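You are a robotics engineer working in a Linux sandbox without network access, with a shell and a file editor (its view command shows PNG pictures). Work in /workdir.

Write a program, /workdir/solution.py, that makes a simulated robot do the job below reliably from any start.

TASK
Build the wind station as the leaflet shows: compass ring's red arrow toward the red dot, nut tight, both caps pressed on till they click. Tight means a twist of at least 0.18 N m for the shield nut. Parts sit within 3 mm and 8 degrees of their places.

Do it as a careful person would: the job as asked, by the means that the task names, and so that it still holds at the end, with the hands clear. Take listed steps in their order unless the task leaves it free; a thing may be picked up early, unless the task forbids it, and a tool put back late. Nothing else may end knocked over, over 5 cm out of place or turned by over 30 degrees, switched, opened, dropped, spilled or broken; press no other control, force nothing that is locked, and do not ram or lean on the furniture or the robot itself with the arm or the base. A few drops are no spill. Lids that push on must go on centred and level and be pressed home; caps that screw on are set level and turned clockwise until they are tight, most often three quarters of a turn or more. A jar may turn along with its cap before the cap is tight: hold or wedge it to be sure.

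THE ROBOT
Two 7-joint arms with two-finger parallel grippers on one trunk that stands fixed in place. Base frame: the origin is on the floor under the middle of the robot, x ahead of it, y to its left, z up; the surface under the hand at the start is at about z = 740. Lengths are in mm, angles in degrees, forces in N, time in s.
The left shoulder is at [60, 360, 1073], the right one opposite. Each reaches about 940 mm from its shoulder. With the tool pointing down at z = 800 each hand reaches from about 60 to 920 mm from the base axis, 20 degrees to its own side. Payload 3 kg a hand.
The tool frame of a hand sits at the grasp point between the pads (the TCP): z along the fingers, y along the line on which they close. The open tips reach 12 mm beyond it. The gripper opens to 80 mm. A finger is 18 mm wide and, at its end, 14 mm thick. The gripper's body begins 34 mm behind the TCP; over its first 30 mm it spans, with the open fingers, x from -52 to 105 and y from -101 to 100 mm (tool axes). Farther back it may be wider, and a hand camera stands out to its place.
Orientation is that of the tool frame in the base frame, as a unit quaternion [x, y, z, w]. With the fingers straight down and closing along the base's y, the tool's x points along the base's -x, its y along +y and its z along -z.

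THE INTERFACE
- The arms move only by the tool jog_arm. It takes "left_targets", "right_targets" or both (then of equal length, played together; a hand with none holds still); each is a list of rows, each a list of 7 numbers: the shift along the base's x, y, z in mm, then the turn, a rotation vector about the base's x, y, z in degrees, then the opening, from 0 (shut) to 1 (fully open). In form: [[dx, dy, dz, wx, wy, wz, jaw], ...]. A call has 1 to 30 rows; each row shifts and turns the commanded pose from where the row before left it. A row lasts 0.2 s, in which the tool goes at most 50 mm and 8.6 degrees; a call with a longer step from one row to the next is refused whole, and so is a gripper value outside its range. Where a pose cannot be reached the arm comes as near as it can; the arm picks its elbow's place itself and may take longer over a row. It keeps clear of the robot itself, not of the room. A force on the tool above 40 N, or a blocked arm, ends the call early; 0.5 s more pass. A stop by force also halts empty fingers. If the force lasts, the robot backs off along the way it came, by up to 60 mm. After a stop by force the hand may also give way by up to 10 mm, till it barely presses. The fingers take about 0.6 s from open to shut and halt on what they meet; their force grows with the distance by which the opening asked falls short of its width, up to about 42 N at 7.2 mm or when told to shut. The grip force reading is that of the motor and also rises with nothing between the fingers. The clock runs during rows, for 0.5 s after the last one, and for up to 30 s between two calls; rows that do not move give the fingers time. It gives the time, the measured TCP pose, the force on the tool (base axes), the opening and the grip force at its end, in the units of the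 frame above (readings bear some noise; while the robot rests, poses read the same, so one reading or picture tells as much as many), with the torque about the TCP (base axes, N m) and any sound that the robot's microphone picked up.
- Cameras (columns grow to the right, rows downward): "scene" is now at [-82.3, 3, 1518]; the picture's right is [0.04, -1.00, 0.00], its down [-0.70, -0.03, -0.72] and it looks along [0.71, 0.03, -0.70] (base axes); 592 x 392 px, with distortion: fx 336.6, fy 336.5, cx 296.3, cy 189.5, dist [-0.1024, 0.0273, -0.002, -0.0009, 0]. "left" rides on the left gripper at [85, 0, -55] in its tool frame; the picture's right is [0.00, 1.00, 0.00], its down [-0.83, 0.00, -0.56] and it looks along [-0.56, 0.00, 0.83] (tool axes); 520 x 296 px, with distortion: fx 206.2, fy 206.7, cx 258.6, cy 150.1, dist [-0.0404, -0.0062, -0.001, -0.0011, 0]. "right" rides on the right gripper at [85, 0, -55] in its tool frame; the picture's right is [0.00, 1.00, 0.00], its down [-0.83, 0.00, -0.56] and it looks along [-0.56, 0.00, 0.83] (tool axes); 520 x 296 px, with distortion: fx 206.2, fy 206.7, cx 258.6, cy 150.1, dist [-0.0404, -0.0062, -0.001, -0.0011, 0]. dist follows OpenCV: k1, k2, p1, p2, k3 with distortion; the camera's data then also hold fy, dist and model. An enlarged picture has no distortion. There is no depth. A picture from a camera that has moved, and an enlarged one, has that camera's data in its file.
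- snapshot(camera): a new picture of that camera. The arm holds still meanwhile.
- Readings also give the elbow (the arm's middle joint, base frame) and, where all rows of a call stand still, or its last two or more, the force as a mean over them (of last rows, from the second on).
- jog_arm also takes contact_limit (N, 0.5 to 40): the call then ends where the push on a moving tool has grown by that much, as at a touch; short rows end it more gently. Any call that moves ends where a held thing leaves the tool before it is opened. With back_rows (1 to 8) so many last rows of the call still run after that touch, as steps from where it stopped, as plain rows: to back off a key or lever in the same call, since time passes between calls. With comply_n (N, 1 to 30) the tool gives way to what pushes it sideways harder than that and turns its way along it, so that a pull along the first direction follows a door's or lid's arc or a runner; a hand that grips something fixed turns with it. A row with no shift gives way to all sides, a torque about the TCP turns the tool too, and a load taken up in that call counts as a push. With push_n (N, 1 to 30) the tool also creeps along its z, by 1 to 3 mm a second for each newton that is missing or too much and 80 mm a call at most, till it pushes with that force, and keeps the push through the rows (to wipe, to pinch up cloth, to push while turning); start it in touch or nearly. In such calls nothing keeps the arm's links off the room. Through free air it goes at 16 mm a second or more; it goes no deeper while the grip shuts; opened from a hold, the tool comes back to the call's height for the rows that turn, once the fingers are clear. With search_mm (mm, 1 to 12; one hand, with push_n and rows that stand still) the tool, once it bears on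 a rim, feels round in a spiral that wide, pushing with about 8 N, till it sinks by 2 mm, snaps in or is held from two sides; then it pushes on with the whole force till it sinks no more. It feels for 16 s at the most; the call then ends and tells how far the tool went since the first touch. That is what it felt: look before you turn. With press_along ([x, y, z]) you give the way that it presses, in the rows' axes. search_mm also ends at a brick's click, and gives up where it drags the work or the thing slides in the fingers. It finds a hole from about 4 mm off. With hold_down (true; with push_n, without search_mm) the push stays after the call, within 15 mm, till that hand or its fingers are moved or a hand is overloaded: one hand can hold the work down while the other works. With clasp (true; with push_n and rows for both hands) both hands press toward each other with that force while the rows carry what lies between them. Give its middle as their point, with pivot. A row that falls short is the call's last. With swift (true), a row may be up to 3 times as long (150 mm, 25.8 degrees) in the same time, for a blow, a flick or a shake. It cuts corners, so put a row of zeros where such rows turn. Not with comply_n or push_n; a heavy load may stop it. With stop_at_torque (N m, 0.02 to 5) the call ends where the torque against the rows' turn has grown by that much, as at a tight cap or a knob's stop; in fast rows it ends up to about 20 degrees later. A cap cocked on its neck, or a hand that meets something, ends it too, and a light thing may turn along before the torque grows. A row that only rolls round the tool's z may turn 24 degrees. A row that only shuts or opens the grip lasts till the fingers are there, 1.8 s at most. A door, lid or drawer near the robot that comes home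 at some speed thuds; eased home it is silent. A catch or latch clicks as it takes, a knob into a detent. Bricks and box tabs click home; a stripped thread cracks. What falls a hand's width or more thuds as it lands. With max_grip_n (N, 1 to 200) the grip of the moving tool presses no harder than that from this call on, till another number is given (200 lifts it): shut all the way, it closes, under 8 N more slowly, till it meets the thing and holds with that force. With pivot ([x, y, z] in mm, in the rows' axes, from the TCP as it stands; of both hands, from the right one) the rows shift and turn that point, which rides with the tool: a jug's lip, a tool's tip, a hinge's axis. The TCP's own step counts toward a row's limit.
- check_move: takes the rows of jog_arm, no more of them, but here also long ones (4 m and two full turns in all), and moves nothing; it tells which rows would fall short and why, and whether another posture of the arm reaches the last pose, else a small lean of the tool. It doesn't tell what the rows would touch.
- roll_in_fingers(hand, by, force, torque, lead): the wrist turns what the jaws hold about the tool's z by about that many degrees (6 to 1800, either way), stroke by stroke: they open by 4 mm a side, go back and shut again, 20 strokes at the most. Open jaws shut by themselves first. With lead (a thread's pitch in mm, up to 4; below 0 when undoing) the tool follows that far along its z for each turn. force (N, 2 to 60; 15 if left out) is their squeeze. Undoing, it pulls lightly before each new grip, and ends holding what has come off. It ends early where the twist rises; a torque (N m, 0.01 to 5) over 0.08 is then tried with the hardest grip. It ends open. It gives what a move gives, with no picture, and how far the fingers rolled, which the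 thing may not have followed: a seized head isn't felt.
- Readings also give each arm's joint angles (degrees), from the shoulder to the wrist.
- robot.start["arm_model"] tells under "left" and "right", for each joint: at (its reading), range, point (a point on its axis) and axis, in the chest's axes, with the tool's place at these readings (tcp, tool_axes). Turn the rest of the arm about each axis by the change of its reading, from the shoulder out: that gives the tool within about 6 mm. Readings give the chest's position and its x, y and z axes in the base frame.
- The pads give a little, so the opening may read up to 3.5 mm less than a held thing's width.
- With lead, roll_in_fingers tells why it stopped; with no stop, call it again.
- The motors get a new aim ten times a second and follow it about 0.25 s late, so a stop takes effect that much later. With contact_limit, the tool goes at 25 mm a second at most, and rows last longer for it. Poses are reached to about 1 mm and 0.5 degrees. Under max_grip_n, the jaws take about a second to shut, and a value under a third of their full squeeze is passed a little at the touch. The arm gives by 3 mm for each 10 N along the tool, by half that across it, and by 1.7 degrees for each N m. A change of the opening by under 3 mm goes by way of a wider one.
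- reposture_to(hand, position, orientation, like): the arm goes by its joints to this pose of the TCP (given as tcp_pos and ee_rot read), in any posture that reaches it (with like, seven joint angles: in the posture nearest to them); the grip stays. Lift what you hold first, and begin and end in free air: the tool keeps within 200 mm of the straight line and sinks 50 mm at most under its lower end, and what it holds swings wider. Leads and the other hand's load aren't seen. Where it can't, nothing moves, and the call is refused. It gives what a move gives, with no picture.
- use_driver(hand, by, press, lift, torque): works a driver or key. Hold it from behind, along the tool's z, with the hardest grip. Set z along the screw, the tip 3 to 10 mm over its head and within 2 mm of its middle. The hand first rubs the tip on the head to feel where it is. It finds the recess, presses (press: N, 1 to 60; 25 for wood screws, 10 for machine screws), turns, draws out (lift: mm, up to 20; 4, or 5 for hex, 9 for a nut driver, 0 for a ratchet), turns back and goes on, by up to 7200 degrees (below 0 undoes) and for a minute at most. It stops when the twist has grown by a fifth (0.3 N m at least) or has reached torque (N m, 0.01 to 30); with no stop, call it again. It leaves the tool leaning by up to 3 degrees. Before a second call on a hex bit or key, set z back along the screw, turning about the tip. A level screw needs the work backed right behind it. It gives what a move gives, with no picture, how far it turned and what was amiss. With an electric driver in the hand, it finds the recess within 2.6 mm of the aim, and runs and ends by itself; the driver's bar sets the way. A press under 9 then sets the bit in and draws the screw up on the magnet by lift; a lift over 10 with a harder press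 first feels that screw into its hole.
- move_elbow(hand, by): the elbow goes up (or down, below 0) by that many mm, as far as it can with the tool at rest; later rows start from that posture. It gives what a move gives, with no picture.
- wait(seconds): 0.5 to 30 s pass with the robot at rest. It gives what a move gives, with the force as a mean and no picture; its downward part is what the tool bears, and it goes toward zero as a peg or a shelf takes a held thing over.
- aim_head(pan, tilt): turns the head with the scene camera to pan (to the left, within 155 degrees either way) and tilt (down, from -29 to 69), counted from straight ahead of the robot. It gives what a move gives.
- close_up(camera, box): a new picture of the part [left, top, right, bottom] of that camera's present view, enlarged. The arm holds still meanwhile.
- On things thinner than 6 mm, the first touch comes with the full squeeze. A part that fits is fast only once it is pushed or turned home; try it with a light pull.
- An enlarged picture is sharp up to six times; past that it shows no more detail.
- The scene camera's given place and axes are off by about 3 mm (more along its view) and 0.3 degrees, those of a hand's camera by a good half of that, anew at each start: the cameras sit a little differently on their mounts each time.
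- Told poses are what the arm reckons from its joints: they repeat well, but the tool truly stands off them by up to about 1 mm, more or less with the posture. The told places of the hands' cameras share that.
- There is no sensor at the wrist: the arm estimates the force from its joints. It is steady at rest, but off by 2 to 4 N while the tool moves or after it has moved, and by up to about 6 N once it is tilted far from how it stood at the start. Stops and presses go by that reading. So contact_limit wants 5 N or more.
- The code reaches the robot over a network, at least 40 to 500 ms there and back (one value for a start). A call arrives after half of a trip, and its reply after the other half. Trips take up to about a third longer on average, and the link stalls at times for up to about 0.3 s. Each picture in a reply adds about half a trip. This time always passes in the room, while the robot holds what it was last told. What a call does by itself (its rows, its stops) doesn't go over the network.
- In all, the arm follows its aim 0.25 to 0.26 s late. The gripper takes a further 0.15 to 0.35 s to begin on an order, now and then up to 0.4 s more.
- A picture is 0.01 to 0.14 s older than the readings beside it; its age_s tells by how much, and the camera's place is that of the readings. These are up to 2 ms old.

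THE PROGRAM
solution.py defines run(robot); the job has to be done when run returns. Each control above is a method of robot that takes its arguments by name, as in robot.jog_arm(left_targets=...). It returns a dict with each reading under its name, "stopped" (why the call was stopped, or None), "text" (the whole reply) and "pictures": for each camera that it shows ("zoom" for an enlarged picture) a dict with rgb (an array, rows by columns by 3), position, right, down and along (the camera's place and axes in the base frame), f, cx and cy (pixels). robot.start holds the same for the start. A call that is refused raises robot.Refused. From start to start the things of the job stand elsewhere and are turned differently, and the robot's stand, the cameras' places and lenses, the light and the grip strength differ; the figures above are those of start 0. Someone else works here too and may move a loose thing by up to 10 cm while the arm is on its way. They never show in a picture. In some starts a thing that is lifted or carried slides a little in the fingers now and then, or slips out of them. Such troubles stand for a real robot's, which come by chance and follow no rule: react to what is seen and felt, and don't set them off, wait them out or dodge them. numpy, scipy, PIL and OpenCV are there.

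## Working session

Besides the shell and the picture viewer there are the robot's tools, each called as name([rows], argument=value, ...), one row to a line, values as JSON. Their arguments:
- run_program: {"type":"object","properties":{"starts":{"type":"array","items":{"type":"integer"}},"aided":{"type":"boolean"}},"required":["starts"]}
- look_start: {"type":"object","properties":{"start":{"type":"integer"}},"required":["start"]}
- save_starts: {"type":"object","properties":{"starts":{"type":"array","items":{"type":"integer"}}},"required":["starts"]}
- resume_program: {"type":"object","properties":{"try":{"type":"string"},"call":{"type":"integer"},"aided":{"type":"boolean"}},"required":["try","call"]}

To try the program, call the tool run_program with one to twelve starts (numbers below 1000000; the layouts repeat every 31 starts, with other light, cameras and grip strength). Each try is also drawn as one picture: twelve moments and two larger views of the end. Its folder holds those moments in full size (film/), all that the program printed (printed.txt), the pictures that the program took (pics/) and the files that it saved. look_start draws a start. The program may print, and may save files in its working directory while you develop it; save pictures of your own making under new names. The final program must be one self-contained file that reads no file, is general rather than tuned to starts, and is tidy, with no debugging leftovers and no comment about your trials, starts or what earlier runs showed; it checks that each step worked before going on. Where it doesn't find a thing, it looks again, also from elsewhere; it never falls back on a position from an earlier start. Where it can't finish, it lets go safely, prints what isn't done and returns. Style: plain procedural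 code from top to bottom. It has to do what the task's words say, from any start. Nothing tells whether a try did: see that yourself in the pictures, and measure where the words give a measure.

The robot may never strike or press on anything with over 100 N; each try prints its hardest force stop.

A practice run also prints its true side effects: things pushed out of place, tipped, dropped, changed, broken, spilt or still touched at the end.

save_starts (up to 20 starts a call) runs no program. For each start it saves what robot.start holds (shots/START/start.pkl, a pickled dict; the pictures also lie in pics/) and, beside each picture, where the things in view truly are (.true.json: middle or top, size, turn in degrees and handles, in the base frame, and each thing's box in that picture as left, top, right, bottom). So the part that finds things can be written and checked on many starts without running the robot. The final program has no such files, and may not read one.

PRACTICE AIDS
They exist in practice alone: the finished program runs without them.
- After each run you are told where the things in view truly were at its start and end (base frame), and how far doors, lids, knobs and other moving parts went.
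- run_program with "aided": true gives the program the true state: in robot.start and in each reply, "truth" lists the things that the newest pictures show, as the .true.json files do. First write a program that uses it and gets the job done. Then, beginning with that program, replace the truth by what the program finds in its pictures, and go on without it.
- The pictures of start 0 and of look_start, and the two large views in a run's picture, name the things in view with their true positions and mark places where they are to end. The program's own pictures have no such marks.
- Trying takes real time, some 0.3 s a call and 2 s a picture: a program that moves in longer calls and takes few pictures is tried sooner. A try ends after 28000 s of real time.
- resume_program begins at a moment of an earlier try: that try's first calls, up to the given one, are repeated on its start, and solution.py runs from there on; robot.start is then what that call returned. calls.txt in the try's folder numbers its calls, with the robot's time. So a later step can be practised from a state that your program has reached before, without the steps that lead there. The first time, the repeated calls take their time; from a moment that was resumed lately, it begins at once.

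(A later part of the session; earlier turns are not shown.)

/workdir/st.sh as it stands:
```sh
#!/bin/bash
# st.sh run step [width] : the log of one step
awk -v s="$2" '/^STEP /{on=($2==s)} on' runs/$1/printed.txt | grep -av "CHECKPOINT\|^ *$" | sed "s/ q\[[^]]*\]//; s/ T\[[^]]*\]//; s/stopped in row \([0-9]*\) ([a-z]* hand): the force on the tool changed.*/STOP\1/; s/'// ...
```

```bash
cd /workdir && cat src/y_debug.py off.py e0.py e4.py; ./st.sh 025_start95 20 | head -60
```

```text
# ---------------------------------------------------------------- development only
import pickle, time, base64, zlib
from PIL import Image
DBG = {"n": 0, "depth": 0, "quiet": False, "job": None, "views": [], "calls": 0}


def P(pose):
    r = Rotation.from_matrix(pose[:3, :3]).as_euler("ZYX", degrees=True)
    return "[%.2f %.2f %.2f | y%.1f p%.1f r%.1f]" % (*pose[:3, 3], *r)


def name_of(model):
    return next((k for k, m in MODELS.items() if m is model), "other")


def overlay(model, pose, view, support, guess):
    im = np.ascontiguousarray(view["rgb"].clip(0, 255).astype(np.uint8))
    DBG["n"] += 1
    DBG["views"].append({"n": DBG["n"], "rgb": im.copy(), "pose": view["pose"], "f": view["f"], "centre": view["centre"],
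                         "fit": pose, "guess": guess, "kind": name_of(model), "tool": view.get("tool"),
                         "screens": [(name_of(m), m["high"], p) for m, p in view["screens"]]})
    for u, v in outline(view, visible_edges(model, pose, view))[1].round().astype(int):
        im[v, u] = (255, 0, 255); im[v, u + 1] = (255, 255, 0)
    cv2.putText(im, "%d %s %.2f" % (DBG["n"], name_of(model), support), (3, im.shape[0] - 6), 0, 0.5, (255, 255, 0), 1, cv2.LINE_AA)
    Image.fromarray(im).save("f%03d.jpg" % DBG["n"], quality=88)
    print("   FIT %d %s %.2f %s d=%s" % (DBG["n"], name_of(model), support, P(pose), step_between(guess, pose).round(1).tolist()), DBG.get("creep"))


def watched(inner, first):
    def outer(model, poses, view, *a, **k):
        DBG["depth"] += 1
        try:
            fit = inner(model, poses, view, *a, **k)
        finally:
            DBG["depth"] -= 1
        for v in view if isinstance(view, list) else [view]:
            if DBG["depth"] == 0 and "tint" not in v:
                overlay(model, fit[0], v, fit[1], first(poses))
        return fit
    return outer


search = watched(search, lambda poses: poses[len(poses) // 2])
refine = watched(refine, lambda pose: pose)
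plain_call, plain_stock = call, take_stock


def call(job, control, **arguments):
    DBG["job"] = job
    before = dict(job["now"])
    reply = plain_call(job, control, **arguments)
    if control == "close_up":
        h = arguments["camera"]
        if h != "scene":
            DBG["creep"] = (np.array(job["now"][h + "_tcp_pos"]) - before[h + "_tcp_pos"]).round(1).tolist() if h + "_tcp_pos" in reply else "none"
        if reply.get("truth"):
            DBG.setdefault("truth", []).append((job["now"]["clock"], DBG["n"] + 1, reply["truth"]))
        return reply
    hands = [h for h in SIDE if h + "_targets" in arguments or arguments.get("hand") == h] or [DBG.get("hand", "right")]
    DBG["hand"] = h = hands[0]
    n = job["now"]
    extra = {k: v for k, v in arguments.items() if "targets" not in k}
    print(" %6.1f %s %s %s F%s T%s w%.1f g%.0f q%s %s %s" % (n["clock"], h[0], control[:3], n[h + "_tcp_pos"], n[h + "_force"], n[h + "_wrist_torque"],
          n[h + "_width"], n[h + "_grip_force"], np.round(n[h + "_joint angles"]).astype(int).tolist(), extra or "", (reply["stopped"] or "")[:75]))
    for line in reply["text"].split("\n"):
        if line and not line.startswith(("left_", "right_", "chest", "head", "clock", "truth", "left joints", "right joints", "stopped in")):
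            print("        >>", line[:260])
    return reply


def take_stock(view, *a, **k):
    things = plain_stock(view, *a, **k)
    im = np.ascontiguousarray(view["rgb"].clip(0, 255).astype(np.uint8))
    for t in things:
        for u, v in outline(view, visible_edges(MODELS[t["kind"]], t["pose"], view))[1].round().astype(int):
            im[v, u] = (255, 0, 255); im[v, u + 1] = (255, 255, 0)
    DBG["n"] += 1
    Image.fromarray(im).save("s%03d.jpg" % DBG["n"], quality=88)
    print("   STOCK", DBG["n"], len(things), [(t["kind"], t["pose"][:2, 3].round().tolist(), round(float(t.get("score", 0)), 2)) for t in things])
    return things


def checkpoint(job, tag):
    state = {k: v for k, v in job.items() if k not in ("robot", "now")}
    pickle.dump(state, open("ck_%s.pkl" % tag, "wb"))
    if tag == "end":
        pickle.dump(DBG["views"], open("views.pkl", "wb"))
        pickle.dump(DBG.get("truth"), open("truth.pkl", "wb"))
    print("CHECKPOINT", tag, "clock", job["now"]["clock"])


def restored(robot, blob):
    job = pickle.loads(zlib.decompress(base64.b64decode(blob)))
    job.update(robot=robot, now=dict(robot.start))
    call(job, "wait", seconds=0.5)
    return job


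plain_pick, plain_lower, plain_slide, plain_attempt, plain_run, plain_recover = grasp, lower, plan_slide, attempt, run, let_go
plain_sits, plain_locate, plain_lift, plain_spots = sits_on, locate, choose_lift, odd_spots
plain_print = print


def print(*a):
    if a and str(a[0]).startswith("Trouble with"):
        DBG.setdefault("troubles", []).append((DBG.get("step"), a[0].split(": ", 1)[1][:90]))
        plain_print(*a)
        mark(DBG["job"], "t%d" % len(DBG["troubles"]))
        return
    if a and str(a[0]).startswith("Not done"):
        DBG.setdefault("troubles", []).append(a[0][:60])
    plain_print(*a)


def sits_on(kind, pose, seat):
    r = plain_sits(kind, pose, seat)
    print("SITS", kind, r, step_between(seat, pose).round(1).tolist())
    return r


def locate(job, kind, views, spot):
    DBG["depth"] += 1
    try:
        pose = plain_locate(job, kind, views, spot)
    finally:
        DBG["depth"] -= 1
    print("LOCATE", kind, spot.round().tolist(), None if pose is None else (P(pose), round(tilt_of(pose))))
    for v in views:
        overlay(MODELS[kind], shift(z=-500) if pose is None else pose, v, 0, shift(*spot))
    return pose


def choose_lift(job, part, *a):
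    r = plain_lift(job, part, *a)
    if not r:
        return print("LIFT none")
    hand, way, pose = r
    print("LIFT", part["kind"], hand, "w %.1f" % way["width"], way["suits"], "lean %.0f" % (180 - tilt_of(pose)), P(pose))
    return hand, way, pose


def odd_spots(job, view, kind):
    spots = plain_spots(job, view, kind)
    print("SPOTS", kind, [s[:2].round().tolist() for s in spots])
    return spots


def grasp(job, hand, part, goal, width, gap):
    print("PLAN", hand, part["kind"], P(goal), "w", width, "grip", P(inverse(part["pose"]) @ goal))
    return plain_pick(job, hand, part, goal, width, gap)


def lower(job, seat, entry):
    print("GOAL", P(seat @ inverse(job["load"]["held"])))
    try:
        return plain_lower(job, seat, entry)
    finally:
        print("PART", step_between(seat, tool_pose(job, job["load"]["hand"]) @ job["load"]["held"]).round(1).tolist())


def plan_slide(job, hand, rack, *a):
    r = plain_slide(job, hand, rack, *a)
    print("DRAG", P(rack["pose"]), P(r[2]), P(r[3]), round(180 - tilt_of(r[0])), round(r[1]))
    return r


plain_hand_over, plain_lay = hand_over, lay_down


def hand_over(job, *a):
    mark(job, "h%d" % DBG["n"])
    print("HANDOVER", job["load"]["kind"], job["load"]["hand"], P(job["load"]["held"]))
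    return plain_hand_over(job, *a)


def lay_down(job):
    r = plain_lay(job)
    print("LAID", r.round())
    return r


def mark(job, tag):
    call(job, "wait", seconds=0.5)
    checkpoint(job, tag)


def attempt(job, name, action, *arguments):
    DBG["step"] = DBG.get("step", 0) + 1
    mark(job, "%02d" % DBG["step"])
    print("STEP", DBG["step"], action.__name__, [a for a in arguments if not isinstance(a, dict)])
    return plain_attempt(job, name, action, *arguments)


def guarded(inner, robot):
    try:
        inner(robot)
    except Exception as error:
        import traceback
        print(traceback.format_exc())
        DBG.setdefault("troubles", []).append(("CRASH", repr(error)[:200]))
    mark(DBG["job"], "end")
    print("\n" * 2300, "TROUBLES", DBG.get("troubles"), "step", DBG.get("step"))


def run(robot):
    guarded(plain_run, robot)
from vw import *
import time
for f in 'd_robot e_survey f_handle g_build h_stray i_run'.split(): exec(open('src/%s.py'%f).read())
def ck(run,tag):
    return pickle.load(open(f'runs/{run}/ck_{tag}.pkl','rb'))

# development only: lets go of a part on the way, to practise the recovery
real_line_up, real_move = line_up, move
INJ = {"left": {}, "rng": None}
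def line_up(job, seat, top, hub):
    global move
    if INJ["left"].get(DBG["step"], 0) > 0:
        INJ["left"][DBG["step"]] -= 1
        rng = INJ["rng"]
        def dropping(job, hand, *goals, gap=None):
            global move
            move = real_move
            poses = way_through(job, hand, goals, 40)
            k = max(int(len(poses) * 0.75 * rng.random() ** 2), INJ.get("least", 0))
            poses = poses[:k + 1]
            if not hub and rng.random() < INJ.get("tumble", 0):
                p = at_level(poses[-1], TABLE + 150)
                poses += [p] + way_to(job, hand, p, leaning(p[:3, 3], outward(job, hand, p[:3, 3]), 0) @ turn(y=rng.uniform(-5, 5)), 40)
                poses += [poses[-1] @ turn(y=-a) for a in range(8, 50, 8)]
            w = min(job["load"]["width"] + 16, 80)
            play(job, hand, poses + poses[-1:] * 3, [0] * len(poses) + [w] * 3)
            set_gap(job, hand, w)
            set_gap(job, hand, 0)
            raise Mishap("INJ")
        move = dropping
    return real_line_up(job, seat, top, hub)
def resumed(robot, first, last=99):
    global TRIES
    TRIES = INJ.get("tries", 3)
    job = restored(robot, BLOB)
    DBG["step"] = first - 1
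    for step in (STEPS + TIDYING)[first - 1:last]:
        attempt(job, *step)
    let_go(job)
def run(robot):
    INJ.update(left={17: 1}, rng=np.random.default_rng(3), least=7)
    guarded(lambda r: resumed(r, 17, 17), robot)
STEP 20 mount [right,tail]
LIFT none
LIFT none
LIFT none
Trouble with the tail: the tail lies where no hand can grip it
1373.8 l wai [853.2,99.1,893.2] F[-2.0,0.1,0.4] w79.6 g0 {seconds: 0.5} 
1375.2 l [852.7,99.1,929.7] F[0.1,-0.6,1.0] w79.6 g0 {max_grip_n: 200} 
1376.4 r [479.9,-499.9,979.8] F[-0.9,-0.2,0.3] w31.3 g0 {max_grip_n: 200} 
1379.8 l [480.2,499.6,979.6] F[-0.7,-0.4,0.9] w79.6 g0  
1386.0 l [759.5,100.3,909.4] F[-0.8,0.5,-0.4] w79.6 g0  
FIT 174 rotor hub 0.61 [829.69 100.97 813.60 | y-4.9 p0.0 r0.0] d=[-0.2,-0.1,0.0,0.0,0.0,0.2] none
1394.1 l [480.2,499.9,980.0] F[-0.6,0.4,1.0] w79.6 g0  
1398.5 r [758.3,-167.4,910.3] F[-1.2,-0.5,1.4] w80.0 g0  
FIT 175 vane hub 0.79 [828.82 -167.28 813.60 | y15.1 p0.0 r0.0] d=[-0.1,-0.4,0.0,0.0,0.0,-0.0] none
STOCK 176 2 [(tray,[628.0,-2.0],0.0),(scoop rack,[949.0,-351.0],0.0)]
STOCK 177 1 [(vane rack,[1094.0,-692.0],0.0)]
STOCK 178 2 [(tail,[962.0,-352.0],0.0),(pointer,[902.0,-349.0],0.0)]
LIFT none
LIFT none
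LIFT none
Trouble with the tail: the tail lies where no hand can grip it
1411.0 r wai [758.4,-167.4,910.2] F[-0.8,-0.8,1.4] w80.0 g0 {seconds: 0.5} 
1412.2 r [758.5,-167.6,929.7] F[-0.7,-0.2,-0.8] w80.0 g0 {max_grip_n: 200} 
1415.6 r [480.1,-500.0,979.9] F[-1.1,-0.1,1.5] w80.0 g0  
1421.7 l [759.6,101.2,910.0] F[-1.4,0.4,0.9] w79.6 g0  
FIT 179 rotor hub 0.58 [829.71 100.86 813.60 | y-124.9 p0.0 r0.0] d=[-0.2,-0.1,0.0,0.0,0.0,0.3] none
1430.0 l [479.7,500.4,979.9] F[-1.1,-0.2,0.7] w79.6 g0  
1433.5 r [759.1,-167.2,909.4] F[-0.3,-1.3,1.6] w80.0 g0  
FIT 180 vane hub 0.79 [828.69 -167.32 813.60 | y15.1 p0.0 r0.0] d=[-0.0,-0.3,0.0,0.0,0.0,-0.1] none
STOCK 181 2 [(tray,[628.0,-2.0],0.0),(scoop rack,[949.0,-351.0],0.0)]
STOCK 182 1 [(vane rack,[1095.0,-693.0],0.0)]
STOCK 183 2 [(tail,[962.0,-352.0],0.0),(pointer,[902.0,-349.0],0.0)]
LIFT none
LIFT none
LIFT none
Trouble with the tail: the tail lies where no hand can grip it
1447.0 r wai [758.9,-167.3,909.7] F[0.0,-0.7,0.8] w80.0 g0 {seconds: 0.5} 
1448.2 r [758.8,-167.7,930.1] F[-0.6,-0.7,1.3] w80.0 g0 {max_grip_n: 200} 
1451.7 r [479.8,-500.3,979.8] F[-0.3,0.3,1.6] w80.0 g0  
1457.8 l [759.6,101.0,909.9] F[-2.0,0.4,0.8] w79.6 g0  
FIT 184 rotor hub 0.62 [829.66 100.81 813.60 | y-4.8 p0.0 r0.0] d=[-0.3,-0.1,0.0,0.0,0.0,0.2] none
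1466.3 l [479.8,500.6,980.2] F[0.0,-0.1,0.7] w79.6 g0  
1470.5 r [758.9,-167.9,910.2] F[-0.2,-0.7,1.2] w80.0 g0  
FIT 185 vane hub 0.78 [828.92 -167.29 813.60 | y-164.9 p0.0 r0.0] d=[-0.0,-0.4,0.0,0.0,0.0,-0.1] none
STOCK 186 2 [(tray,[628.0,-2.0],0.0),(scoop rack,[949.0,-351.0],0.0)]
STOCK 187 1 [(vane rack,[1095.0,-693.0],0.0)]
STOCK 188 2 [(tail,[962.0,-352.0],0.0),(pointer,[902.0,-349.0],0.0)]
LIFT none
LIFT none
LIFT none
Trouble with the tail: the tail lies where no hand can grip it
1483.6 r wai [759.0,-168.1,910.4] F[0.0,-0.4,1.4] w80.0 g0 {seconds: 0.5} 
1484.7 r wai [759.0,-168.1,910.4] F[0.2,-0.3,1.3] w80.0 g0 {seconds: 0.5} 
```

```bash
cd /workdir && grep -a "STOCK\|^STEP\|Trouble\|DRAG" runs/025_start95/printed.txt | sed "s/'//g; s/, 0.0//g" | cut -c1-200 | head -80; ls runs/025_start95/ | grep "^s"
```

```text
STEP 1 calibrate [left]
STEP 2 calibrate [right]
STEP 3 survey []
   STOCK 6 2 [(tray, [628.0, -3.0]), (scoop rack, [710.0, 268.0])]
   STOCK 7 1 [(vane rack, [931.0, -350.0])]
   STOCK 8 17 [(vane hub, [616.0, -336.0]), (rotor hub, [670.0, 163.0]), (shield plate, [723.0, 49.0]), (shield plate, [731.0, -174.0]), (shield plate, [727.0, -38.0]), (compass ring, [635.0, -156.0])
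STEP 4 mount [right, shield plate, 1]
STEP 5 mount [right, shield plate, 2]
STEP 6 mount [right, shield plate, 3]
Trouble with the third plate: INJ
   STOCK 22 2 [(tray, [628.0, -2.0]), (scoop rack, [709.0, 269.0])]
   STOCK 23 1 [(vane rack, [931.0, -350.0])]
   STOCK 24 15 [(vane hub, [616.0, -336.0]), (rotor hub, [670.0, 163.0]), (shield plate, [723.0, 50.0]), (compass ring, [635.0, -156.0]), (cap, [636.0, -77.0]), (cap, [631.0, -27.0]), (shield roof, [8
STEP 7 mount [right, shield roof]
STEP 8 mount [right, shield nut]
STEP 9 tighten [right]
STEP 10 mount [right, compass ring]
STEP 11 mount [right, bearing, 1]
STEP 12 mount [left, bearing, 2]
Trouble with the rotors bearing: INJ
   STOCK 71 2 [(tray, [628.0, -2.0]), (scoop rack, [709.0, 269.0])]
   STOCK 72 1 [(vane rack, [931.0, -350.0])]
   STOCK 73 10 [(vane hub, [616.0, -336.0]), (rotor hub, [670.0, 163.0]), (cap, [636.0, -77.0]), (cap, [631.0, -27.0]), (scoop, [637.0, 249.0]), (scoop, [783.0, 289.0]), (scoop, [710.0, 269.0]), (tail
DRAG [709.33 268.66 740.00 | y15.4 p0.0 r0.0] [717.28 239.74 740.00 | y15.4 p0.0 r0.0] [644.96 219.86 740.00 | y15.4 p0.0 r0.0] 10 44
Trouble with the rotors bearing: the bearing is not where it was
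   STOCK 80 2 [(tray, [628.0, -3.0]), (scoop rack, [949.0, -351.0])]
   STOCK 81 1 [(vane rack, [1095.0, -693.0])]
   STOCK 82 10 [(vane hub, [616.0, -336.0]), (rotor hub, [670.0, 163.0]), (scoop, [571.0, 204.0]), (cap, [636.0, -77.0]), (scoop, [717.0, 243.0]), (cap, [631.0, -28.0]), (scoop, [645.0, 223.0]), (tail
STEP 13 mount [left, rotor hub]
Trouble with the rotor hub: INJ
   STOCK 96 2 [(tray, [628.0, -2.0]), (scoop rack, [949.0, -351.0])]
   STOCK 97 1 [(vane rack, [1096.0, -693.0])]
   STOCK 98 9 [(vane hub, [616.0, -336.0]), (rotor hub, [705.0, 134.0]), (scoop, [571.0, 203.0]), (cap, [636.0, -78.0]), (cap, [631.0, -27.0]), (scoop, [717.0, 243.0]), (scoop, [645.0, 223.0]), (tail,
STEP 14 mount [right, vane hub]
STEP 15 mount [right, cap, 1]
STEP 16 mount [left, cap, 2]
STEP 17 mount [left, scoop, 1]
STEP 18 mount [left, scoop, 2]
Trouble with the second scoop: INJ
   STOCK 137 2 [(tray, [628.0, -2.0]), (scoop rack, [949.0, -351.0])]
   STOCK 138 1 [(vane rack, [1096.0, -693.0])]
   STOCK 139 4 [(scoop, [572.0, 204.0]), (tail, [962.0, -352.0]), (pointer, [902.0, -349.0]), (scoop, [798.0, 395.0])]
Trouble with the second scoop: a move of the right hand was stopped in row 2 (right hand): the held thing left the tool; the commanded pose is now the measured one
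   STOCK 152 2 [(tray, [628.0, -2.0]), (scoop rack, [949.0, -351.0])]
   STOCK 153 1 [(vane rack, [1095.0, -693.0])]
   STOCK 154 4 [(scoop, [572.0, 204.0]), (tail, [962.0, -352.0]), (pointer, [902.0, -349.0]), (scoop, [663.0, -217.0])]
STEP 19 mount [left, scoop, 3]
STEP 20 mount [right, tail]
Trouble with the tail: the tail lies where no hand can grip it
   STOCK 176 2 [(tray, [628.0, -2.0]), (scoop rack, [949.0, -351.0])]
   STOCK 177 1 [(vane rack, [1094.0, -692.0])]
   STOCK 178 2 [(tail, [962.0, -352.0]), (pointer, [902.0, -349.0])]
Trouble with the tail: the tail lies where no hand can grip it
   STOCK 181 2 [(tray, [628.0, -2.0]), (scoop rack, [949.0, -351.0])]
   STOCK 182 1 [(vane rack, [1095.0, -693.0])]
   STOCK 183 2 [(tail, [962.0, -352.0]), (pointer, [902.0, -349.0])]
Trouble with the tail: the tail lies where no hand can grip it
   STOCK 186 2 [(tray, [628.0, -2.0]), (scoop rack, [949.0, -351.0])]
   STOCK 187 1 [(vane rack, [1095.0, -693.0])]
   STOCK 188 2 [(tail, [962.0, -352.0]), (pointer, [902.0, -349.0])]
Trouble with the tail: the tail lies where no hand can grip it
STEP 21 let_go []
STEP 22 survey []
   STOCK 191 2 [(tray, [628.0, -2.0]), (scoop rack, [949.0, -351.0])]
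   STOCK 192 1 [(vane rack, [1095.0, -693.0])]
   STOCK 193 2 [(tail, [962.0, -352.0]), (pointer, [902.0, -349.0])]
STEP 21 mount [right, pointer]
STEP 22 return_rack [left, scoop rack]
STEP 23 return_rack [right, vane rack]
STEP 24 align_hub [left, scoop, 0, 120]
STEP 25 align_hub [right, pointer, 180, 360]
s006.jpg
s007.jpg
s008.jpg
s022.jpg
s023.jpg
s024.jpg
s071.jpg
s072.jpg
s073.jpg
s080.jpg
s081.jpg
s082.jpg
s096.jpg
s097.jpg
s098.jpg
s137.jpg
s138.jpg
s139.jpg
s152.jpg
s153.jpg
s154.jpg
s176.jpg
s177.jpg
s178.jpg
s181.jpg
s182.jpg
s183.jpg
s186.jpg
s187.jpg
s188.jpg
s191.jpg
s192.jpg
s193.jpg
solution.py
```

View /workdir/runs/025_start95/s176.jpg

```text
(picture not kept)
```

```bash
cd /workdir && for s in 94 100 102 103 104; do echo "== $s"; grep -a "STOCK.*rack\|Trouble\|DRAG" runs/025_start$s/printed.txt | sed "s/'//g; s/, 0.0//g; s/\.0//g" | cut -c1-170 | awk '{k=$0; sub(/STOCK [0-9]+/,"",k); if(!(k in seen) || /Trouble/) print; seen[k]=1}'; done
```

```text
== 94
   STOCK 6 2 [(tray, [605, -3]), (scoop rack, [734, 269])]
   STOCK 7 1 [(vane rack, [882, -318])]
Trouble with the first plate: INJ
Trouble with the compass ring: INJ
   STOCK 60 2 [(tray, [605, -3]), (scoop rack, [734, 270])]
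Trouble with the rotors cap: INJ
Trouble with the first scoop: INJ
DRAG [734.49 269.53 7400 | y-7.9 p0 r0] [734.49 269.53 7400 | y-7.9 p0 r0] [660.20 279.86 7400 | y-7.9 p0 r0] 10 43
DRAG [8826 -317.51 7400 | y30.4 p0 r0] [8826 -317.51 7400 | y30.4 p0 r0] [856.19 -332.69 7400 | y30.4 p0 r0] 10 33
Trouble with the tail: INJ
   STOCK 206 2 [(tray, [605, -1]), (scoop rack, [870, -319])]
Trouble with the tail: the tail lies where no hand can grip it
   STOCK 214 2 [(tray, [605, -1]), (scoop rack, [857, -327])]
Trouble with the tail: the tail lies where no hand can grip it
   STOCK 222 2 [(tray, [605, -1]), (scoop rack, [860, -326])]
Trouble with the tail: the tail lies where no hand can grip it
   STOCK 230 2 [(tray, [605, -1]), (scoop rack, [871, -319])]
Trouble with putting the scoops rack back: the scoop rack is not where it was
Trouble with putting the scoops rack back: the scoop rack is not where it was
   STOCK 253 2 [(tray, [605, -1]), (scoop rack, [872, -318])]
Trouble with putting the scoops rack back: the scoop rack is not where it was
   STOCK 260 2 [(tray, [605, -1]), (scoop rack, [861, -325])]
Trouble with putting the scoops rack back: the scoop rack is not where it was
   STOCK 267 2 [(tray, [605, -1]), (scoop rack, [860, -325])]
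== 100
   STOCK 6 2 [(tray, [640, -28]), (scoop rack, [869, 308])]
   STOCK 7 1 [(vane rack, [868, -285])]
Trouble with the third plate: INJ
   STOCK 22 2 [(tray, [640, -28]), (scoop rack, [870, 309])]
   STOCK 23 1 [(vane rack, [868, -284])]
Trouble with the third plate: a move of the right hand was stopped in row 5 (right hand): the held thing left the tool; the commanded pose is now the measured one
Trouble with the rotors bearing: INJ
   STOCK 81 2 [(tray, [635, -27]), (scoop rack, [865, 309])]
   STOCK 82 1 [(vane rack, [863, -284])]
Trouble with the rotors bearing: the fingers do not get round the bearing
   STOCK 89 1 [(vane rack, [863, -283])]
Trouble with the rotors bearing: a move of the left hand was stopped in row 7 (left hand): the arm was blocked; the commanded pose is now the measured one
Trouble with the vane hub: INJ
Trouble with the vane hub: a move of the left hand was stopped in row 22 (left hand): the held thing left the tool; the commanded pose is now the measured one
Trouble with the vane hub: a move of the left hand was stopped in row 17 (left hand): the held thing left the tool; the commanded pose is now the measured one
DRAG [865.32 309.41 7400 | y27.4 p0 r0] [865.32 309.41 7400 | y27.4 p0 r0] [745.48 247.25 7400 | y27.4 p0 r0] 10 44
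Trouble with the third scoop: INJ
   STOCK 179 2 [(tray, [639, -28]), (scoop rack, [748, 247])]
Trouble with the third scoop: the scoop lies where no hand can grip it
   STOCK 190 2 [(tray, [635, -27]), (scoop rack, [744, 248])]
   STOCK 191 1 [(vane rack, [864, -283])]
Trouble with the third scoop: the scoop lies where no hand can grip it
Trouble with the third scoop: the scoop lies where no hand can grip it
DRAG [863.16 -282.93 7400 | y-2.6 p0 r0] [863.16 -282.93 7400 | y-2.6 p0 r0] [803.22 -280.26 7400 | y-2.6 p0 r0] 10 34
Trouble with the tail: INJ
   STOCK 218 1 [(vane rack, [802, -279])]
Trouble with the tail: the tail is not where it was
Trouble with the tail: the tail is not where it was
   STOCK 241 2 [(tray, [635, -26]), (scoop rack, [744, 248])]
Trouble with the tail: the tail does not lie as it was set down
Trouble with turning the rotor as the leaflet shows: the rotor hub does not stay where it is turned
   STOCK 284 2 [(tray, [635, -27]), (scoop rack, [861, 311])]
   STOCK 285 1 [(vane rack, [859, -282])]
== 102
   STOCK 6 2 [(tray, [637, -23]), (scoop rack, [712, 283])]
   STOCK 7 1 [(vane rack, [862, -273])]
Trouble with setting on the nut: INJ
   STOCK 35 1 [(vane rack, [861, -273])]
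Trouble with the compass ring: INJ
Trouble with the compass ring: the fingers missed the compass ring
Trouble with the compass ring: a move of the left hand was stopped in row 2 (left hand): the force on the tool changed by as much as was asked; the commanded pose now lie
Trouble with the compass ring: the compass ring does not lie as it was set down
== 103
   STOCK 6 2 [(tray, [632, 5]), (scoop rack, [785, 303])]
   STOCK 7 1 [(vane rack, [854, -293])]
Trouble with the third plate: the shield plate is not where it was
Trouble with setting on the nut: INJ
   STOCK 38 2 [(tray, [632, 5]), (scoop rack, [784, 303])]
Trouble with setting on the nut: the shield nut does not lie as it was set down
Trouble with the vanes bearing: INJ
Trouble with the rotors cap: INJ
Trouble with the rotors cap: no cap is in sight
Trouble with the rotors cap: no cap is in sight
Trouble with the rotors cap: no cap is in sight
DRAG [784.57 303.17 7400 | y10.1 p0 r0] [784.57 303.17 7400 | y10.1 p0 r0] [7554 297.93 7400 | y10.1 p0 r0] 10 43
Trouble with the third scoop: INJ
   STOCK 259 2 [(tray, [632, 5]), (scoop rack, [752, 296])]
Trouble with the third scoop: a move of the right hand was stopped in row 6 (right hand): the held thing left the tool; the commanded pose is now the measured one
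   STOCK 305 2 [(tray, [632, 5]), (scoop rack, [752, 295])]
DRAG [854.15 -292.94 7400 | y0.4 p0 r0] [854.15 -292.94 7400 | y0.4 p0 r0] [809.16 -293.28 7400 | y0.4 p0 r0] 10 34
Trouble with the tail: INJ
   STOCK 364 1 [(vane rack, [812, -292])]
DRAG [811.63 -291.89 7400 | y0.6 p0 r0] [811.65 -293.27 7400 | y0.4 p0 r0] [691.65 -294.19 7400 | y0.4 p0 r0] 10 34
== 104
   STOCK 6 2 [(tray, [617, 10]), (scoop rack, [747, 252])]
   STOCK 7 1 [(vane rack, [801, -386])]
Trouble with setting on the nut: INJ
Trouble with the vanes bearing: INJ
Trouble with the rotors bearing: no bearing is in sight
   STOCK 120 1 [(vane rack, [801, -385])]
Trouble with the rotors bearing: no bearing is in sight
Trouble with the rotors bearing: the bearing lies where no hand can grip it
Trouble with the rotors bearing: the bearing lies where no hand can grip it
```

```bash
cd /workdir && ./st.sh 025_start102 10 170 | grep -av STOCK | head -120
```

```text
STEP 10 mount [right,compass ring]
535.7 r [614.2,-193.8,804.9] F[1.7,-0.9,-0.1] w79.6 g0  
FIT 60 compass ring 0.91 [615.63 -193.64 740.05 | y32.0 p0.0 r0.0] d=[2.2,-0.2,0.0,0.0,0.0,-0.0] none
PLAN right compass ring [615.89 -193.16 756.21 | y-118.0 p-35.0 r-180.0] w 58 grip [0.47 0.27 16.16 | y-150.0 p-35.0 r180.0]
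540.7 r [616.5,-193.8,756.0] F[0.3,-0.8,0.1] w71.7 g0 {cl9} 
542.4 r [616.5,-193.9,755.9] F[0.7,-0.7,-0.3] w55.7 g42  
543.9 r [615.9,-193.9,781.4] F[-0.4,0.0,-0.9] w55.7 g42  
551.0 r [616.5,-193.3,889.4] F[-1.3,0.0,-0.4] w73.7 g0  
>> heard: thud
551.7 r [616.6,-193.3,889.4] F[-1.3,0.2,-0.4] w73.7 g0  
552.5 r [616.6,-193.3,889.4] F[-1.3,0.5,-0.4] w73.7 g0  
554.0 r [616.6,-193.2,889.4] F[-1.6,0.3,-0.7] w0.0 g29  
Trouble with the compass ring: INJ
555.1 r wai [616.6,-193.2,889.4] F[-1.5,0.5,-0.4] w0.0 g29 {seconds: 0.5} 
557.0 r [616.6,-193.8,930.0] F[-1.6,0.5,-2.4] w14.1 g0 {max_grip_n: 200} 
560.4 r [479.2,-500.3,980.5] F[0.0,-0.6,-0.9] w14.1 g0  
SPOTS compass ring [[1028.0,148.0],[676.0,-160.0],[994.0,-228.0]]
583.1 l [920.1,171.5,910.1] F[0.4,0.8,0.0] w80.1 g0  
584.5 l [938.9,270.6,909.5] F[1.2,0.3,0.3] w80.1 g0  
586.6 l [895.7,73.6,909.6] F[0.4,-0.6,0.2] w80.1 g0  
LOCATE compass ring [1028.0,148.0,754.0] None
FIT 64 compass ring 0.00 [0.00 0.00 -500.00 | y0.0 p0.0 r0.0] d=[-1028.0,-148.0,-1254.0,0.0,0.0,0.0] none
FIT 65 compass ring 0.00 [0.00 0.00 -500.00 | y0.0 p0.0 r0.0] d=[-1028.0,-148.0,-1254.0,0.0,0.0,0.0] none
FIT 66 compass ring 0.00 [0.00 0.00 -500.00 | y0.0 p0.0 r0.0] d=[-1028.0,-148.0,-1254.0,0.0,0.0,0.0] none
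609.7 l [479.7,499.9,979.9] F[1.5,-1.4,-0.4] w80.1 g0  
614.6 r [571.2,-194.3,910.7] F[0.4,-1.6,-0.8] w79.6 g0  
616.3 r [612.4,-65.1,909.9] F[1.2,-0.8,-0.1] w79.6 g0  
618.5 r [680.8,-274.7,910.3] F[2.2,-0.8,-0.1] w79.6 g0  
LOCATE compass ring [676.0,-160.0,754.0] ([683.81 -162.15 750.28 | y67.2 p0.0 r179.5],179)
FIT 67 compass ring 0.00 [683.81 -162.15 750.28 | y67.2 p0.0 r179.5] d=[7.8,-2.1,-3.7,149.5,99.4,0.4] none
FIT 68 compass ring 0.00 [683.81 -162.15 750.28 | y67.2 p0.0 r179.5] d=[7.8,-2.1,-3.7,149.5,99.4,0.4] none
FIT 69 compass ring 0.00 [683.81 -162.15 750.28 | y67.2 p0.0 r179.5] d=[7.8,-2.1,-3.7,149.5,99.4,0.4] none
LIFT compass ring right w 58.0 [] lean 1 [683.78 -162.13 753.28 | y-22.8 p-0.5 r180.0]
644.9 r [682.9,-162.5,798.5] F[0.1,-0.9,-0.5] w66.7 g0  
FIT 70 compass ring 0.72 [684.02 -161.71 750.01 | y67.2 p0.0 r179.5] d=[0.2,0.4,-0.3,0.0,0.0,0.0] none
PLAN right compass ring [683.99 -161.69 753.01 | y-22.8 p-0.5 r180.0] w 58.0 grip [-0.00 -0.00 -3.00 | y90.0 p0.0 r0.0]
648.0 r [683.8,-162.0,753.0] F[0.9,-0.7,0.5] w66.7 g0 {cl9} 
649.5 r [683.8,-161.9,753.1] F[0.8,-0.7,0.6] w53.9 g41  
652.6 r [683.2,-161.7,807.6] F[0.3,-0.9,-1.6] w53.9 g41 {cl12} 
FIT 71 compass ring 0.71 [-1.17 -0.19 3.67 | y-78.0 p-0.3 r0.6] d=[-1.0,0.1,0.6,-0.3,-0.6,12.2] none
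657.2 r wai [683.2,-161.7,807.5] F[0.3,-1.0,-1.4] w53.9 g40 {seconds: 0.5} 
HANDOVER compass ring right [-0.88 -0.18 3.72 | y-77.9 p-0.3 r0.6]
659.0 r [682.8,-161.9,1000.5] F[0.3,-0.4,-1.4] w53.9 g41  
664.2 r [680.2,-9.7,1003.1] F[-2.0,-1.5,-3.9] w53.9 g41  
668.3 l [682.7,74.1,1005.1] F[5.1,4.1,-1.7] w80.1 g0  
FIT 72 compass ring 0.89 [-7.58 -0.22 79.76 | y7.1 p-14.7 r177.7] d=[-0.5,0.0,-0.8,-2.2,0.0,7.1] none
670.1 l [680.0,54.5,1003.7] F[4.4,4.5,-1.3] w80.1 g0  
PLAN left compass ring [679.99 9.32 997.87 | y143.0 p77.2 r-127.5] w 58 grip [3.03 0.00 15.72 | y0.0 p-15.0 r180.0]
673.1 l [680.0,9.5,997.7] F[4.1,4.6,-0.5] w71.9 g0 {cl9} 
674.7 l [679.9,9.4,997.4] F[4.5,4.1,-0.7] w57.0 g41  
678.7 r [682.8,-164.5,1011.1] F[-0.9,-0.2,-3.7] w67.8 g0  
683.2 r [479.8,-499.8,980.4] F[1.4,-0.1,-1.0] w67.8 g0  
687.0 l [619.9,300.2,1000.3] F[0.5,-1.5,-0.5] w57.0 g40  
FIT 73 compass ring 0.93 [-7.34 -0.06 14.50 | y0.3 p-14.7 r-179.9] d=[-0.0,-0.0,0.2,0.2,0.0,0.3] none
691.3 l [641.5,443.2,785.9] F[0.1,-0.7,0.0] w57.0 g40  
693.7 l [641.5,442.8,755.9] F[-0.6,-2.6,0.7] w57.0 g41 {cl6} 
695.4 l [641.0,442.9,777.7] F[0.6,-0.2,-3.3] w67.1 g0  
697.0 l [640.9,443.0,802.5] F[0.4,-0.2,0.2] w80.1 g0  
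LAID [640. 440. 745.]
699.8 l [530.7,425.3,910.2] F[0.1,0.4,2.0] w80.1 g0  
701.5 l [595.4,545.0,909.4] F[0.5,-0.7,0.0] w80.1 g0  
703.7 l [625.2,326.8,909.9] F[0.3,-0.4,-1.8] w80.1 g0  
LOCATE compass ring [640.0,440.0,745.0] ([640.29 438.58 740.37 | y63.0 p0.4 r-0.6],1)
FIT 74 compass ring 0.00 [640.29 438.58 740.37 | y63.0 p0.4 r-0.6] d=[0.3,-1.4,-4.6,-0.8,-0.0,63.0] none
FIT 75 compass ring 0.00 [640.29 438.58 740.37 | y63.0 p0.4 r-0.6] d=[0.3,-1.4,-4.6,-0.8,-0.0,63.0] none
FIT 76 compass ring 0.00 [640.29 438.58 740.37 | y63.0 p0.4 r-0.6] d=[0.3,-1.4,-4.6,-0.8,-0.0,63.0] none
LIFT compass ring left w 58.0 [left,right] lean 14 [638.53 441.29 753.05 | y123.0 p-14.3 r-180.0]
731.2 l [644.8,432.2,796.8] F[1.3,1.2,-2.2] w67.1 g0  
FIT 77 compass ring 0.95 [639.81 439.86 739.89 | y63.0 p0.4 r-0.6] d=[-0.5,1.3,-0.5,0.0,0.0,0.0] none
PLAN left compass ring [638.05 442.58 752.57 | y123.0 p-14.3 r-180.0] w 58 grip [1.54 2.66 12.72 | y60.0 p-15.0 r180.0]
734.2 l [638.0,442.2,754.2] F[1.0,-0.3,-0.3] w67.1 g0 {cl9} stopped in row 11 (left hand): the force on the tool passed its limit at 40
>> stops so far: 1,the hardest at 40 N
736.0 l [638.0,442.2,754.3] F[1.0,-0.5,0.0] w56.5 g41  
>> stops so far: 1,the hardest at 40 N
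739.1 l [644.6,432.7,806.1] F[-1.0,0.6,-2.6] w56.5 g41 {cl12} 
>> stops so far: 1,the hardest at 40 N
FIT 78 compass ring 0.92 [-6.25 -0.07 13.30 | y60.6 p-6.8 r167.8] d=[0.3,-0.2,0.1,-0.2,1.0,-0.1] none
747.6 l [642.4,480.9,784.5] F[1.1,0.4,-0.9] w56.5 g41  
>> stops so far: 1,the hardest at 40 N
750.0 l [642.1,481.2,754.7] F[-0.5,0.3,0.3] w56.5 g41 {cl6} 
>> stops so far: 1,the hardest at 40 N
752.0 l [642.8,481.1,776.8] F[0.0,-1.0,0.4] w67.5 g0  
>> stops so far: 1,the hardest at 40 N
753.5 l [642.7,481.5,801.0] F[0.6,0.0,-0.3] w80.1 g0  
>> stops so far: 1,the hardest at 40 N
LAID [640. 480. 745.]
755.7 l [532.6,457.4,909.7] F[0.7,-0.5,-1.2] w80.1 g0  
>> stops so far: 1,the hardest at 40 N
757.6 l [588.8,582.1,909.9] F[0.5,-0.8,0.0] w80.1 g0  
>> stops so far: 1,the hardest at 40 N
759.7 l [632.9,365.6,910.0] F[-0.7,-0.1,0.7] w80.1 g0  
>> stops so far: 1,the hardest at 40 N
LOCATE compass ring [640.0,480.0,745.0] ([640.29 478.61 740.34 | y-28.9 p-0.6 r-0.2],1)
FIT 79 compass ring 0.00 [640.29 478.61 740.34 | y-28.9 p-0.6 r-0.2] d=[0.3,-1.4,-4.7,-0.4,-0.6,-28.9] none
FIT 80 compass ring 0.00 [640.29 478.61 740.34 | y-28.9 p-0.6 r-0.2] d=[0.3,-1.4,-4.7,-0.4,-0.6,-28.9] none
FIT 81 compass ring 0.00 [640.29 478.61 740.34 | y-28.9 p-0.6 r-0.2] d=[0.3,-1.4,-4.7,-0.4,-0.6,-28.9] none
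LIFT compass ring left w 58.0 [left,right] lean 14 [637.98 480.86 753.03 | y136.1 p-14.3 r-179.9]
787.2 l [646.3,473.4,796.7] F[1.1,0.9,-0.4] w67.1 g0  
>> stops so far: 1,the hardest at 40 N
FIT 82 compass ring 0.95 [639.62 479.80 739.99 | y-28.9 p-0.6 r-0.2] d=[-0.7,1.2,-0.3,0.0,0.0,0.0] none
PLAN left compass ring [637.31 482.04 752.68 | y136.1 p-14.3 r-179.9] w 58 grip [-2.96 0.80 12.72 | y165.0 p-15.0 r180.0]
790.1 l [637.8,481.8,754.2] F[0.7,-0.5,2.4] w66.9 g0 {cl9} 
>> stops so far: 1,the hardest at 40 N
791.1 l [637.8,481.8,754.2] F[1.1,-0.3,5.8] w66.9 g0  
>> stops so far: 1,the hardest at 40 N
792.1 l [637.9,481.8,754.2] F[1.1,-0.3,8.9] w66.9 g0  
>> stops so far: 1,the hardest at 40 N
793.0 l [637.9,481.8,754.2] F[-0.1,-1.7,11.2] w66.9 g0  
>> stops so far: 1,the hardest at 40 N
794.0 l [637.3,481.9,754.3] F[-1.5,-1.2,1.6] w64.7 g2  stopped in row 1 (left hand): the force on the tool passed its limit at 40 
>> stops so far: 2,the hardest at 40 N
Trouble with the compass ring: the fingers missed the compass ring
795.1 l wai [638.1,481.9,754.2] F[0.9,0.4,0.3] w59.4 g0 {seconds: 0.5} 
>> stops so far: 2,the hardest at 40 N
798.9 l [638.1,481.8,929.4] F[-0.6,0.4,-0.1] w73.3 g0 {max_grip_n: 200} 
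>> stops so far: 2,the hardest at 40 N
800.0 r [479.6,-500.4,980.4] F[1.0,-0.5,-0.8] w79.6 g0 {max_grip_n: 200} 
>> stops so far: 2,the hardest at 40 N
802.6 l [479.6,500.1,979.4] F[0.1,0.7,-0.8] w73.3 g0  
>> stops so far: 2,the hardest at 40 N
```

```bash
cd /workdir && ./st.sh 025_start100 6 150 | grep -av "STOCK\|stops so far\|0.00 \[" | sed -n '8,45p'; echo; ./st.sh 025_start100 12 150 | grep -av "STOCK\|stops so far\|0.00 \[" | sed -n '8,75p'
```

```text
140.7 r [726.6,91.5,795.1] F[0.7,-1.3,0.2] w35.1 g0  
141.6 r [726.5,91.6,795.1] F[0.8,-1.6,0.5] w35.1 g0  
143.0 r [726.6,91.6,795.1] F[1.0,-1.5,0.5] w0.0 g31  
Trouble with the third plate: INJ
144.2 r wai [726.6,91.6,795.1] F[0.7,-1.4,0.4] w0.0 g30 {seconds: 0.5} 
147.2 r [726.7,91.2,930.1] F[0.6,-1.3,0.3] w14.1 g0 {max_grip_n: 200} 
151.5 r [479.9,-500.7,979.6] F[1.0,0.4,1.2] w14.1 g0  
SPOTS shield plate [[716.0,90.0],[968.0,18.0],[980.0,-306.0]]
183.0 l [614.1,131.8,910.5] F[0.1,2.0,-1.4] w79.9 g0  
185.0 l [729.8,203.4,910.2] F[1.7,1.3,-2.2] w79.9 g0  
187.5 l [646.2,-0.6,909.9] F[2.4,3.2,-2.1] w79.9 g0  
LOCATE shield plate [716.0,90.0,754.0] ([727.76 92.55 740.31 | y156.3 p0.1 r-0.6],1)
199.8 l [480.1,500.0,980.1] F[0.5,1.7,-2.9] w79.9 g0  
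205.5 r [726.8,91.9,815.9] F[0.0,-1.1,1.4] w79.9 g0  
FIT 28 shield plate 0.76 [727.09 92.10 740.02 | y156.3 p0.1 r-0.6] d=[-0.7,-0.5,-0.3,0.0,0.0,0.0] none
PLAN right shield plate [726.80 91.88 765.90 | y36.3 p-34.0 r180.0] w 19 grip [0.15 0.05 25.87 | y-119.8 p-33.5 r179.7]
210.4 r [726.7,92.0,765.9] F[0.5,-0.6,1.0] w33.3 g0 {cl9} 
211.7 r [726.7,92.0,765.9] F[0.7,-0.7,1.3] w17.8 g40  
213.8 r [727.2,91.5,792.2] F[-0.5,-0.3,1.0] w0.0 g28  stopped in row 5 (right hand): the held thing left the tool; the commanded 
Trouble with the third plate: a move of the right hand was stopped in row 5 (right hand): the held thing left the tool; the commanded pose is now the 
215.0 r wai [727.2,91.6,792.2] F[-0.6,-0.1,1.0] w0.0 g27 {seconds: 0.5} 
218.5 r [727.7,91.2,930.0] F[0.2,0.2,1.7] w14.1 g0 {max_grip_n: 200} 
222.7 r [479.7,-500.7,979.8] F[1.3,0.9,0.1] w14.1 g0  
SPOTS shield plate [[716.0,92.0],[968.0,20.0],[980.0,-306.0]]
253.8 l [614.2,132.9,909.6] F[1.7,0.2,-3.2] w79.9 g0  
255.7 l [729.5,206.0,909.8] F[-0.2,1.6,-2.0] w79.9 g0  
258.0 l [645.9,1.5,910.0] F[0.9,1.7,-1.3] w79.9 g0  
LOCATE shield plate [716.0,92.0,754.0] ([727.88 93.10 740.20 | y148.5 p-0.1 r-0.4],0)
270.2 l [479.3,500.1,980.0] F[0.9,0.4,-2.1] w79.9 g0  
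275.6 r [727.6,92.3,815.6] F[0.0,-1.4,1.4] w79.9 g0  
FIT 35 shield plate 0.84 [727.31 92.98 739.80 | y148.5 p-0.1 r-0.4] d=[-0.6,-0.1,-0.4,0.0,0.0,0.0] none
PLAN right shield plate [727.00 92.80 765.67 | y28.5 p-34.0 r180.0] w 19 grip [0.22 0.14 25.87 | y-119.8 p-33.7 r179.7]
280.0 r [726.7,92.9,765.9] F[1.1,-0.9,1.7] w32.6 g0 {cl9} 
281.2 r [726.8,92.8,766.3] F[0.5,-0.4,2.5] w18.1 g40  
282.9 r [726.8,93.1,792.3] F[-0.3,-1.3,0.1] w18.1 g40  
285.2 r [782.8,-41.8,892.8] F[-0.1,-1.0,0.4] w18.1 g40  
FIT 36 other 0.81 [829.90 -29.97 739.14 | y-90.0 p0.0 r0.0] d=[0.1,-0.4,0.0,0.0,0.0,0.0] none
FIT 37 other 0.74 [829.91 -30.10 739.14 | y-90.0 p0.0 r0.0] d=[0.0,-0.1,0.0,0.0,0.0,0.0] none

678.5 l [646.8,45.8,791.0] F[-0.3,1.5,-2.4] w20.4 g40  
682.2 l [700.4,74.3,890.2] F[1.2,2.2,-4.9] w20.4 g40  
>> left hand out of reach,approached as far as the arm can: row 14 (row 14: the arm is stretched; short by 1.0 mm and 4.0 degrees)
683.2 l [700.5,74.3,889.9] F[1.1,2.4,-5.0] w38.5 g0  
>> heard: thud
684.5 l [700.5,74.2,889.9] F[1.2,2.1,-4.8] w0.0 g28  
Trouble with the rotors bearing: INJ
685.7 l wai [700.5,74.2,889.9] F[1.1,2.0,-5.0] w0.0 g28 {seconds: 0.5} 
687.7 l [698.4,75.1,930.9] F[0.1,0.0,-1.7] w14.1 g0 {max_grip_n: 200} 
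691.6 l [481.9,499.5,979.1] F[1.0,-1.2,-2.4] w14.1 g0  
697.9 r [759.6,-167.0,904.2] F[-1.3,-1.6,1.5] w79.5 g0  
700.0 r [759.4,-32.3,904.4] F[-0.6,-1.3,-0.1] w79.5 g0  
FIT 78 beam 0.83 [829.73 -32.42 739.17 | y-90.1 p0.0 r0.0] d=[-4.6,-0.1,0.0,0.0,0.0,-0.1] none
FIT 79 beam 0.79 [829.73 -32.12 739.62 | y-90.2 p0.0 r0.0] d=[-0.0,0.3,0.5,0.0,0.0,-0.1] none
FIT 80 beam 0.79 [829.73 -32.12 739.62 | y-90.2 p0.0 r0.0] d=[-0.0,0.3,0.5,0.0,0.0,-0.1] none
SPOTS bearing [[584.0,100.0],[1028.0,-256.0],[938.0,34.0]]
723.1 r [480.1,-500.0,980.4] F[1.1,0.9,0.5] w79.5 g0  
728.3 l [485.8,148.9,909.9] F[0.4,4.1,-1.1] w79.9 g0  
730.2 l [606.1,212.2,909.9] F[0.5,1.8,0.0] w79.9 g0  
731.5 l [588.7,180.5,911.2] F[-0.7,1.7,-2.1] w79.9 g0  
>> left hand out of reach,approached as far as the arm can: row 2 (row 2: joint 1,7 at its end (1 is at the shoulder); short by 38.0 mm and 1.0 degree
LOCATE bearing [584.0,100.0,754.0] ([593.19 99.80 740.29 | y172.5 p-0.6 r-1.4],2)
741.8 l [588.9,179.6,908.6] F[0.1,1.4,-0.6] w79.9 g0  
>> left hand out of reach,approached as far as the arm can: row 1 (row 1: joint 1,7 at its end (1 is at the shoulder); short by 35.0 mm and 4.0 degree
FIT 87 bearing 0.41 [593.38 100.38 740.24 | y172.5 p-0.6 r-1.4] d=[0.2,0.6,-0.0,0.0,0.0,0.0] none
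PLAN left bearing [595.04 99.69 755.26 | y-22.5 p-22.0 r180.0] w 22 grip [-1.57 0.09 15.04 | y165.5 p-23.0 r178.7]
744.1 l [588.1,178.2,904.5] F[-0.3,1.5,-0.5] w35.5 g0 {cl9} 
>> left hand out of reach,approached as far as the arm can: row 3 (row 3: joint 1,7 at its end (1 is at the shoulder); short by 5.0 mm and 1.0 degrees
745.2 l [588.1,176.6,899.9] F[0.8,2.6,-2.2] w35.5 g0 {cl9} 
>> left hand out of reach,approached as far as the arm can: row 2 (row 2: joint 1,7 at its end (1 is at the shoulder); short by 5.0 mm and 1.0 degrees
746.1 l [587.3,175.2,895.9] F[-0.1,3.4,-2.0] w35.5 g0  
>> left hand out of reach,approached as far as the arm can: row 1 (row 1: joint 1,7 at its end (1 is at the shoulder); short by 28.0 mm and 2.0 degree
747.0 l [587.5,174.4,890.8] F[0.3,2.2,-1.7] w35.5 g0  
>> left hand out of reach,approached as far as the arm can: row 1 (row 1: joint 1,7 at its end (1 is at the shoulder); short by 28.0 mm and 2.0 degree
747.8 l [587.6,172.1,887.1] F[-1.1,2.6,-1.1] w35.5 g0  
>> left hand out of reach,approached as far as the arm can: row 1 (row 1: joint 1,7 at its end (1 is at the shoulder); short by 27.0 mm and 2.0 degree
Trouble with the rotors bearing: the fingers do not get round the bearing
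749.0 l wai [587.5,172.2,887.0] F[-1.0,2.6,-1.0] w35.5 g0 {seconds: 0.5} 
751.1 l [586.9,172.4,929.9] F[-0.3,1.4,-1.7] w49.6 g0 {max_grip_n: 200} 
754.9 l [479.5,500.6,980.2] F[2.5,0.9,0.0] w49.6 g0  
SPOTS bearing [[584.0,100.0],[1028.0,-254.0],[936.0,32.0]]
781.0 l [484.9,148.9,910.1] F[-1.4,1.6,-0.4] w79.5 g0  
782.9 l [606.0,212.7,910.5] F[0.8,2.5,-1.3] w79.5 g0  
788.7 l [567.6,138.7,909.1] F[1.0,1.6,-0.3] w79.5 g0  stopped in row 7 (left hand): the arm was blocked; the commanded pose is no
Trouble with the rotors bearing: a move of the left hand was stopped in row 7 (left hand): the arm was blocked; the commanded pose is now the measured
789.8 l wai [567.6,138.7,909.2] F[1.0,1.6,-0.1] w79.5 g0 {seconds: 0.5} 
791.1 l [567.5,138.5,929.8] F[0.7,2.1,-1.6] w79.5 g0 {max_grip_n: 200} 
794.8 l [480.3,499.9,980.5] F[0.9,1.8,-1.1] w79.5 g0  
SPOTS bearing [[584.0,100.0],[1028.0,-254.0],[936.0,32.0]]
819.8 l [484.9,148.0,910.2] F[1.0,1.9,-1.6] w79.5 g0  
821.7 l [606.3,211.7,910.1] F[0.0,2.9,-1.4] w79.5 g0  
824.2 l [508.2,14.7,910.5] F[0.8,0.3,-0.5] w79.5 g0  
LOCATE bearing [584.0,100.0,754.0] ([594.21 99.69 740.34 | y124.9 p-0.1 r-1.9],2)
835.5 l [596.0,98.9,806.0] F[-0.4,2.3,-2.3] w79.5 g0  
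FIT 97 bearing 0.81 [594.27 99.68 740.16 | y124.9 p-0.1 r-1.9] d=[0.1,-0.0,-0.2,0.0,0.0,0.0] none
PLAN left bearing [595.90 98.91 755.18 | y-25.1 p-22.0 r180.0] w 22 grip [-1.55 -1.39 14.98 | y-149.4 p-21.1 r178.2]
839.9 l [595.9,98.4,755.3] F[2.9,1.2,-2.2] w35.5 g0 {cl9} 
841.2 l [595.9,98.5,755.2] F[3.0,1.1,-2.6] w20.7 g40  
842.8 l [596.3,98.8,781.1] F[1.3,1.9,-1.1] w20.7 g40  
845.3 l [785.9,114.6,879.0] F[-0.9,3.9,-0.1] w20.7 g40  
FIT 98 other 0.68 [829.84 -32.77 739.62 | y-90.2 p0.0 r0.0] d=[0.1,-0.6,0.0,0.0,0.0,0.0] none
FIT 99 other 0.83 [829.81 -32.86 739.62 | y-90.2 p0.0 r0.0] d=[-0.0,-0.1,0.0,0.0,0.0,0.0] none
847.5 l [832.3,101.2,875.4] F[1.8,2.0,-2.3] w20.7 g40  
FIT 100 bearing 0.88 [-7.63 -0.05 12.90 | y-148.3 p19.3 r-170.2] d=[-0.2,0.4,-0.3,-0.2,-0.3,-0.4] none
FIT 101 bearing 0.91 [-7.57 0.04 12.88 | y-147.9 p18.8 r-169.3] d=[-0.1,0.5,-0.3,-1.1,-0.4,-0.4] none
GOAL [832.64 101.85 820.42 | y-14.8 p-21.5 r178.3]
849.9 l [833.0,101.0,865.4] F[0.6,0.5,-1.7] w20.7 g40 {cl9} 
851.0 l [832.3,102.3,864.6] F[1.1,0.5,-1.5] w20.7 g40  
```

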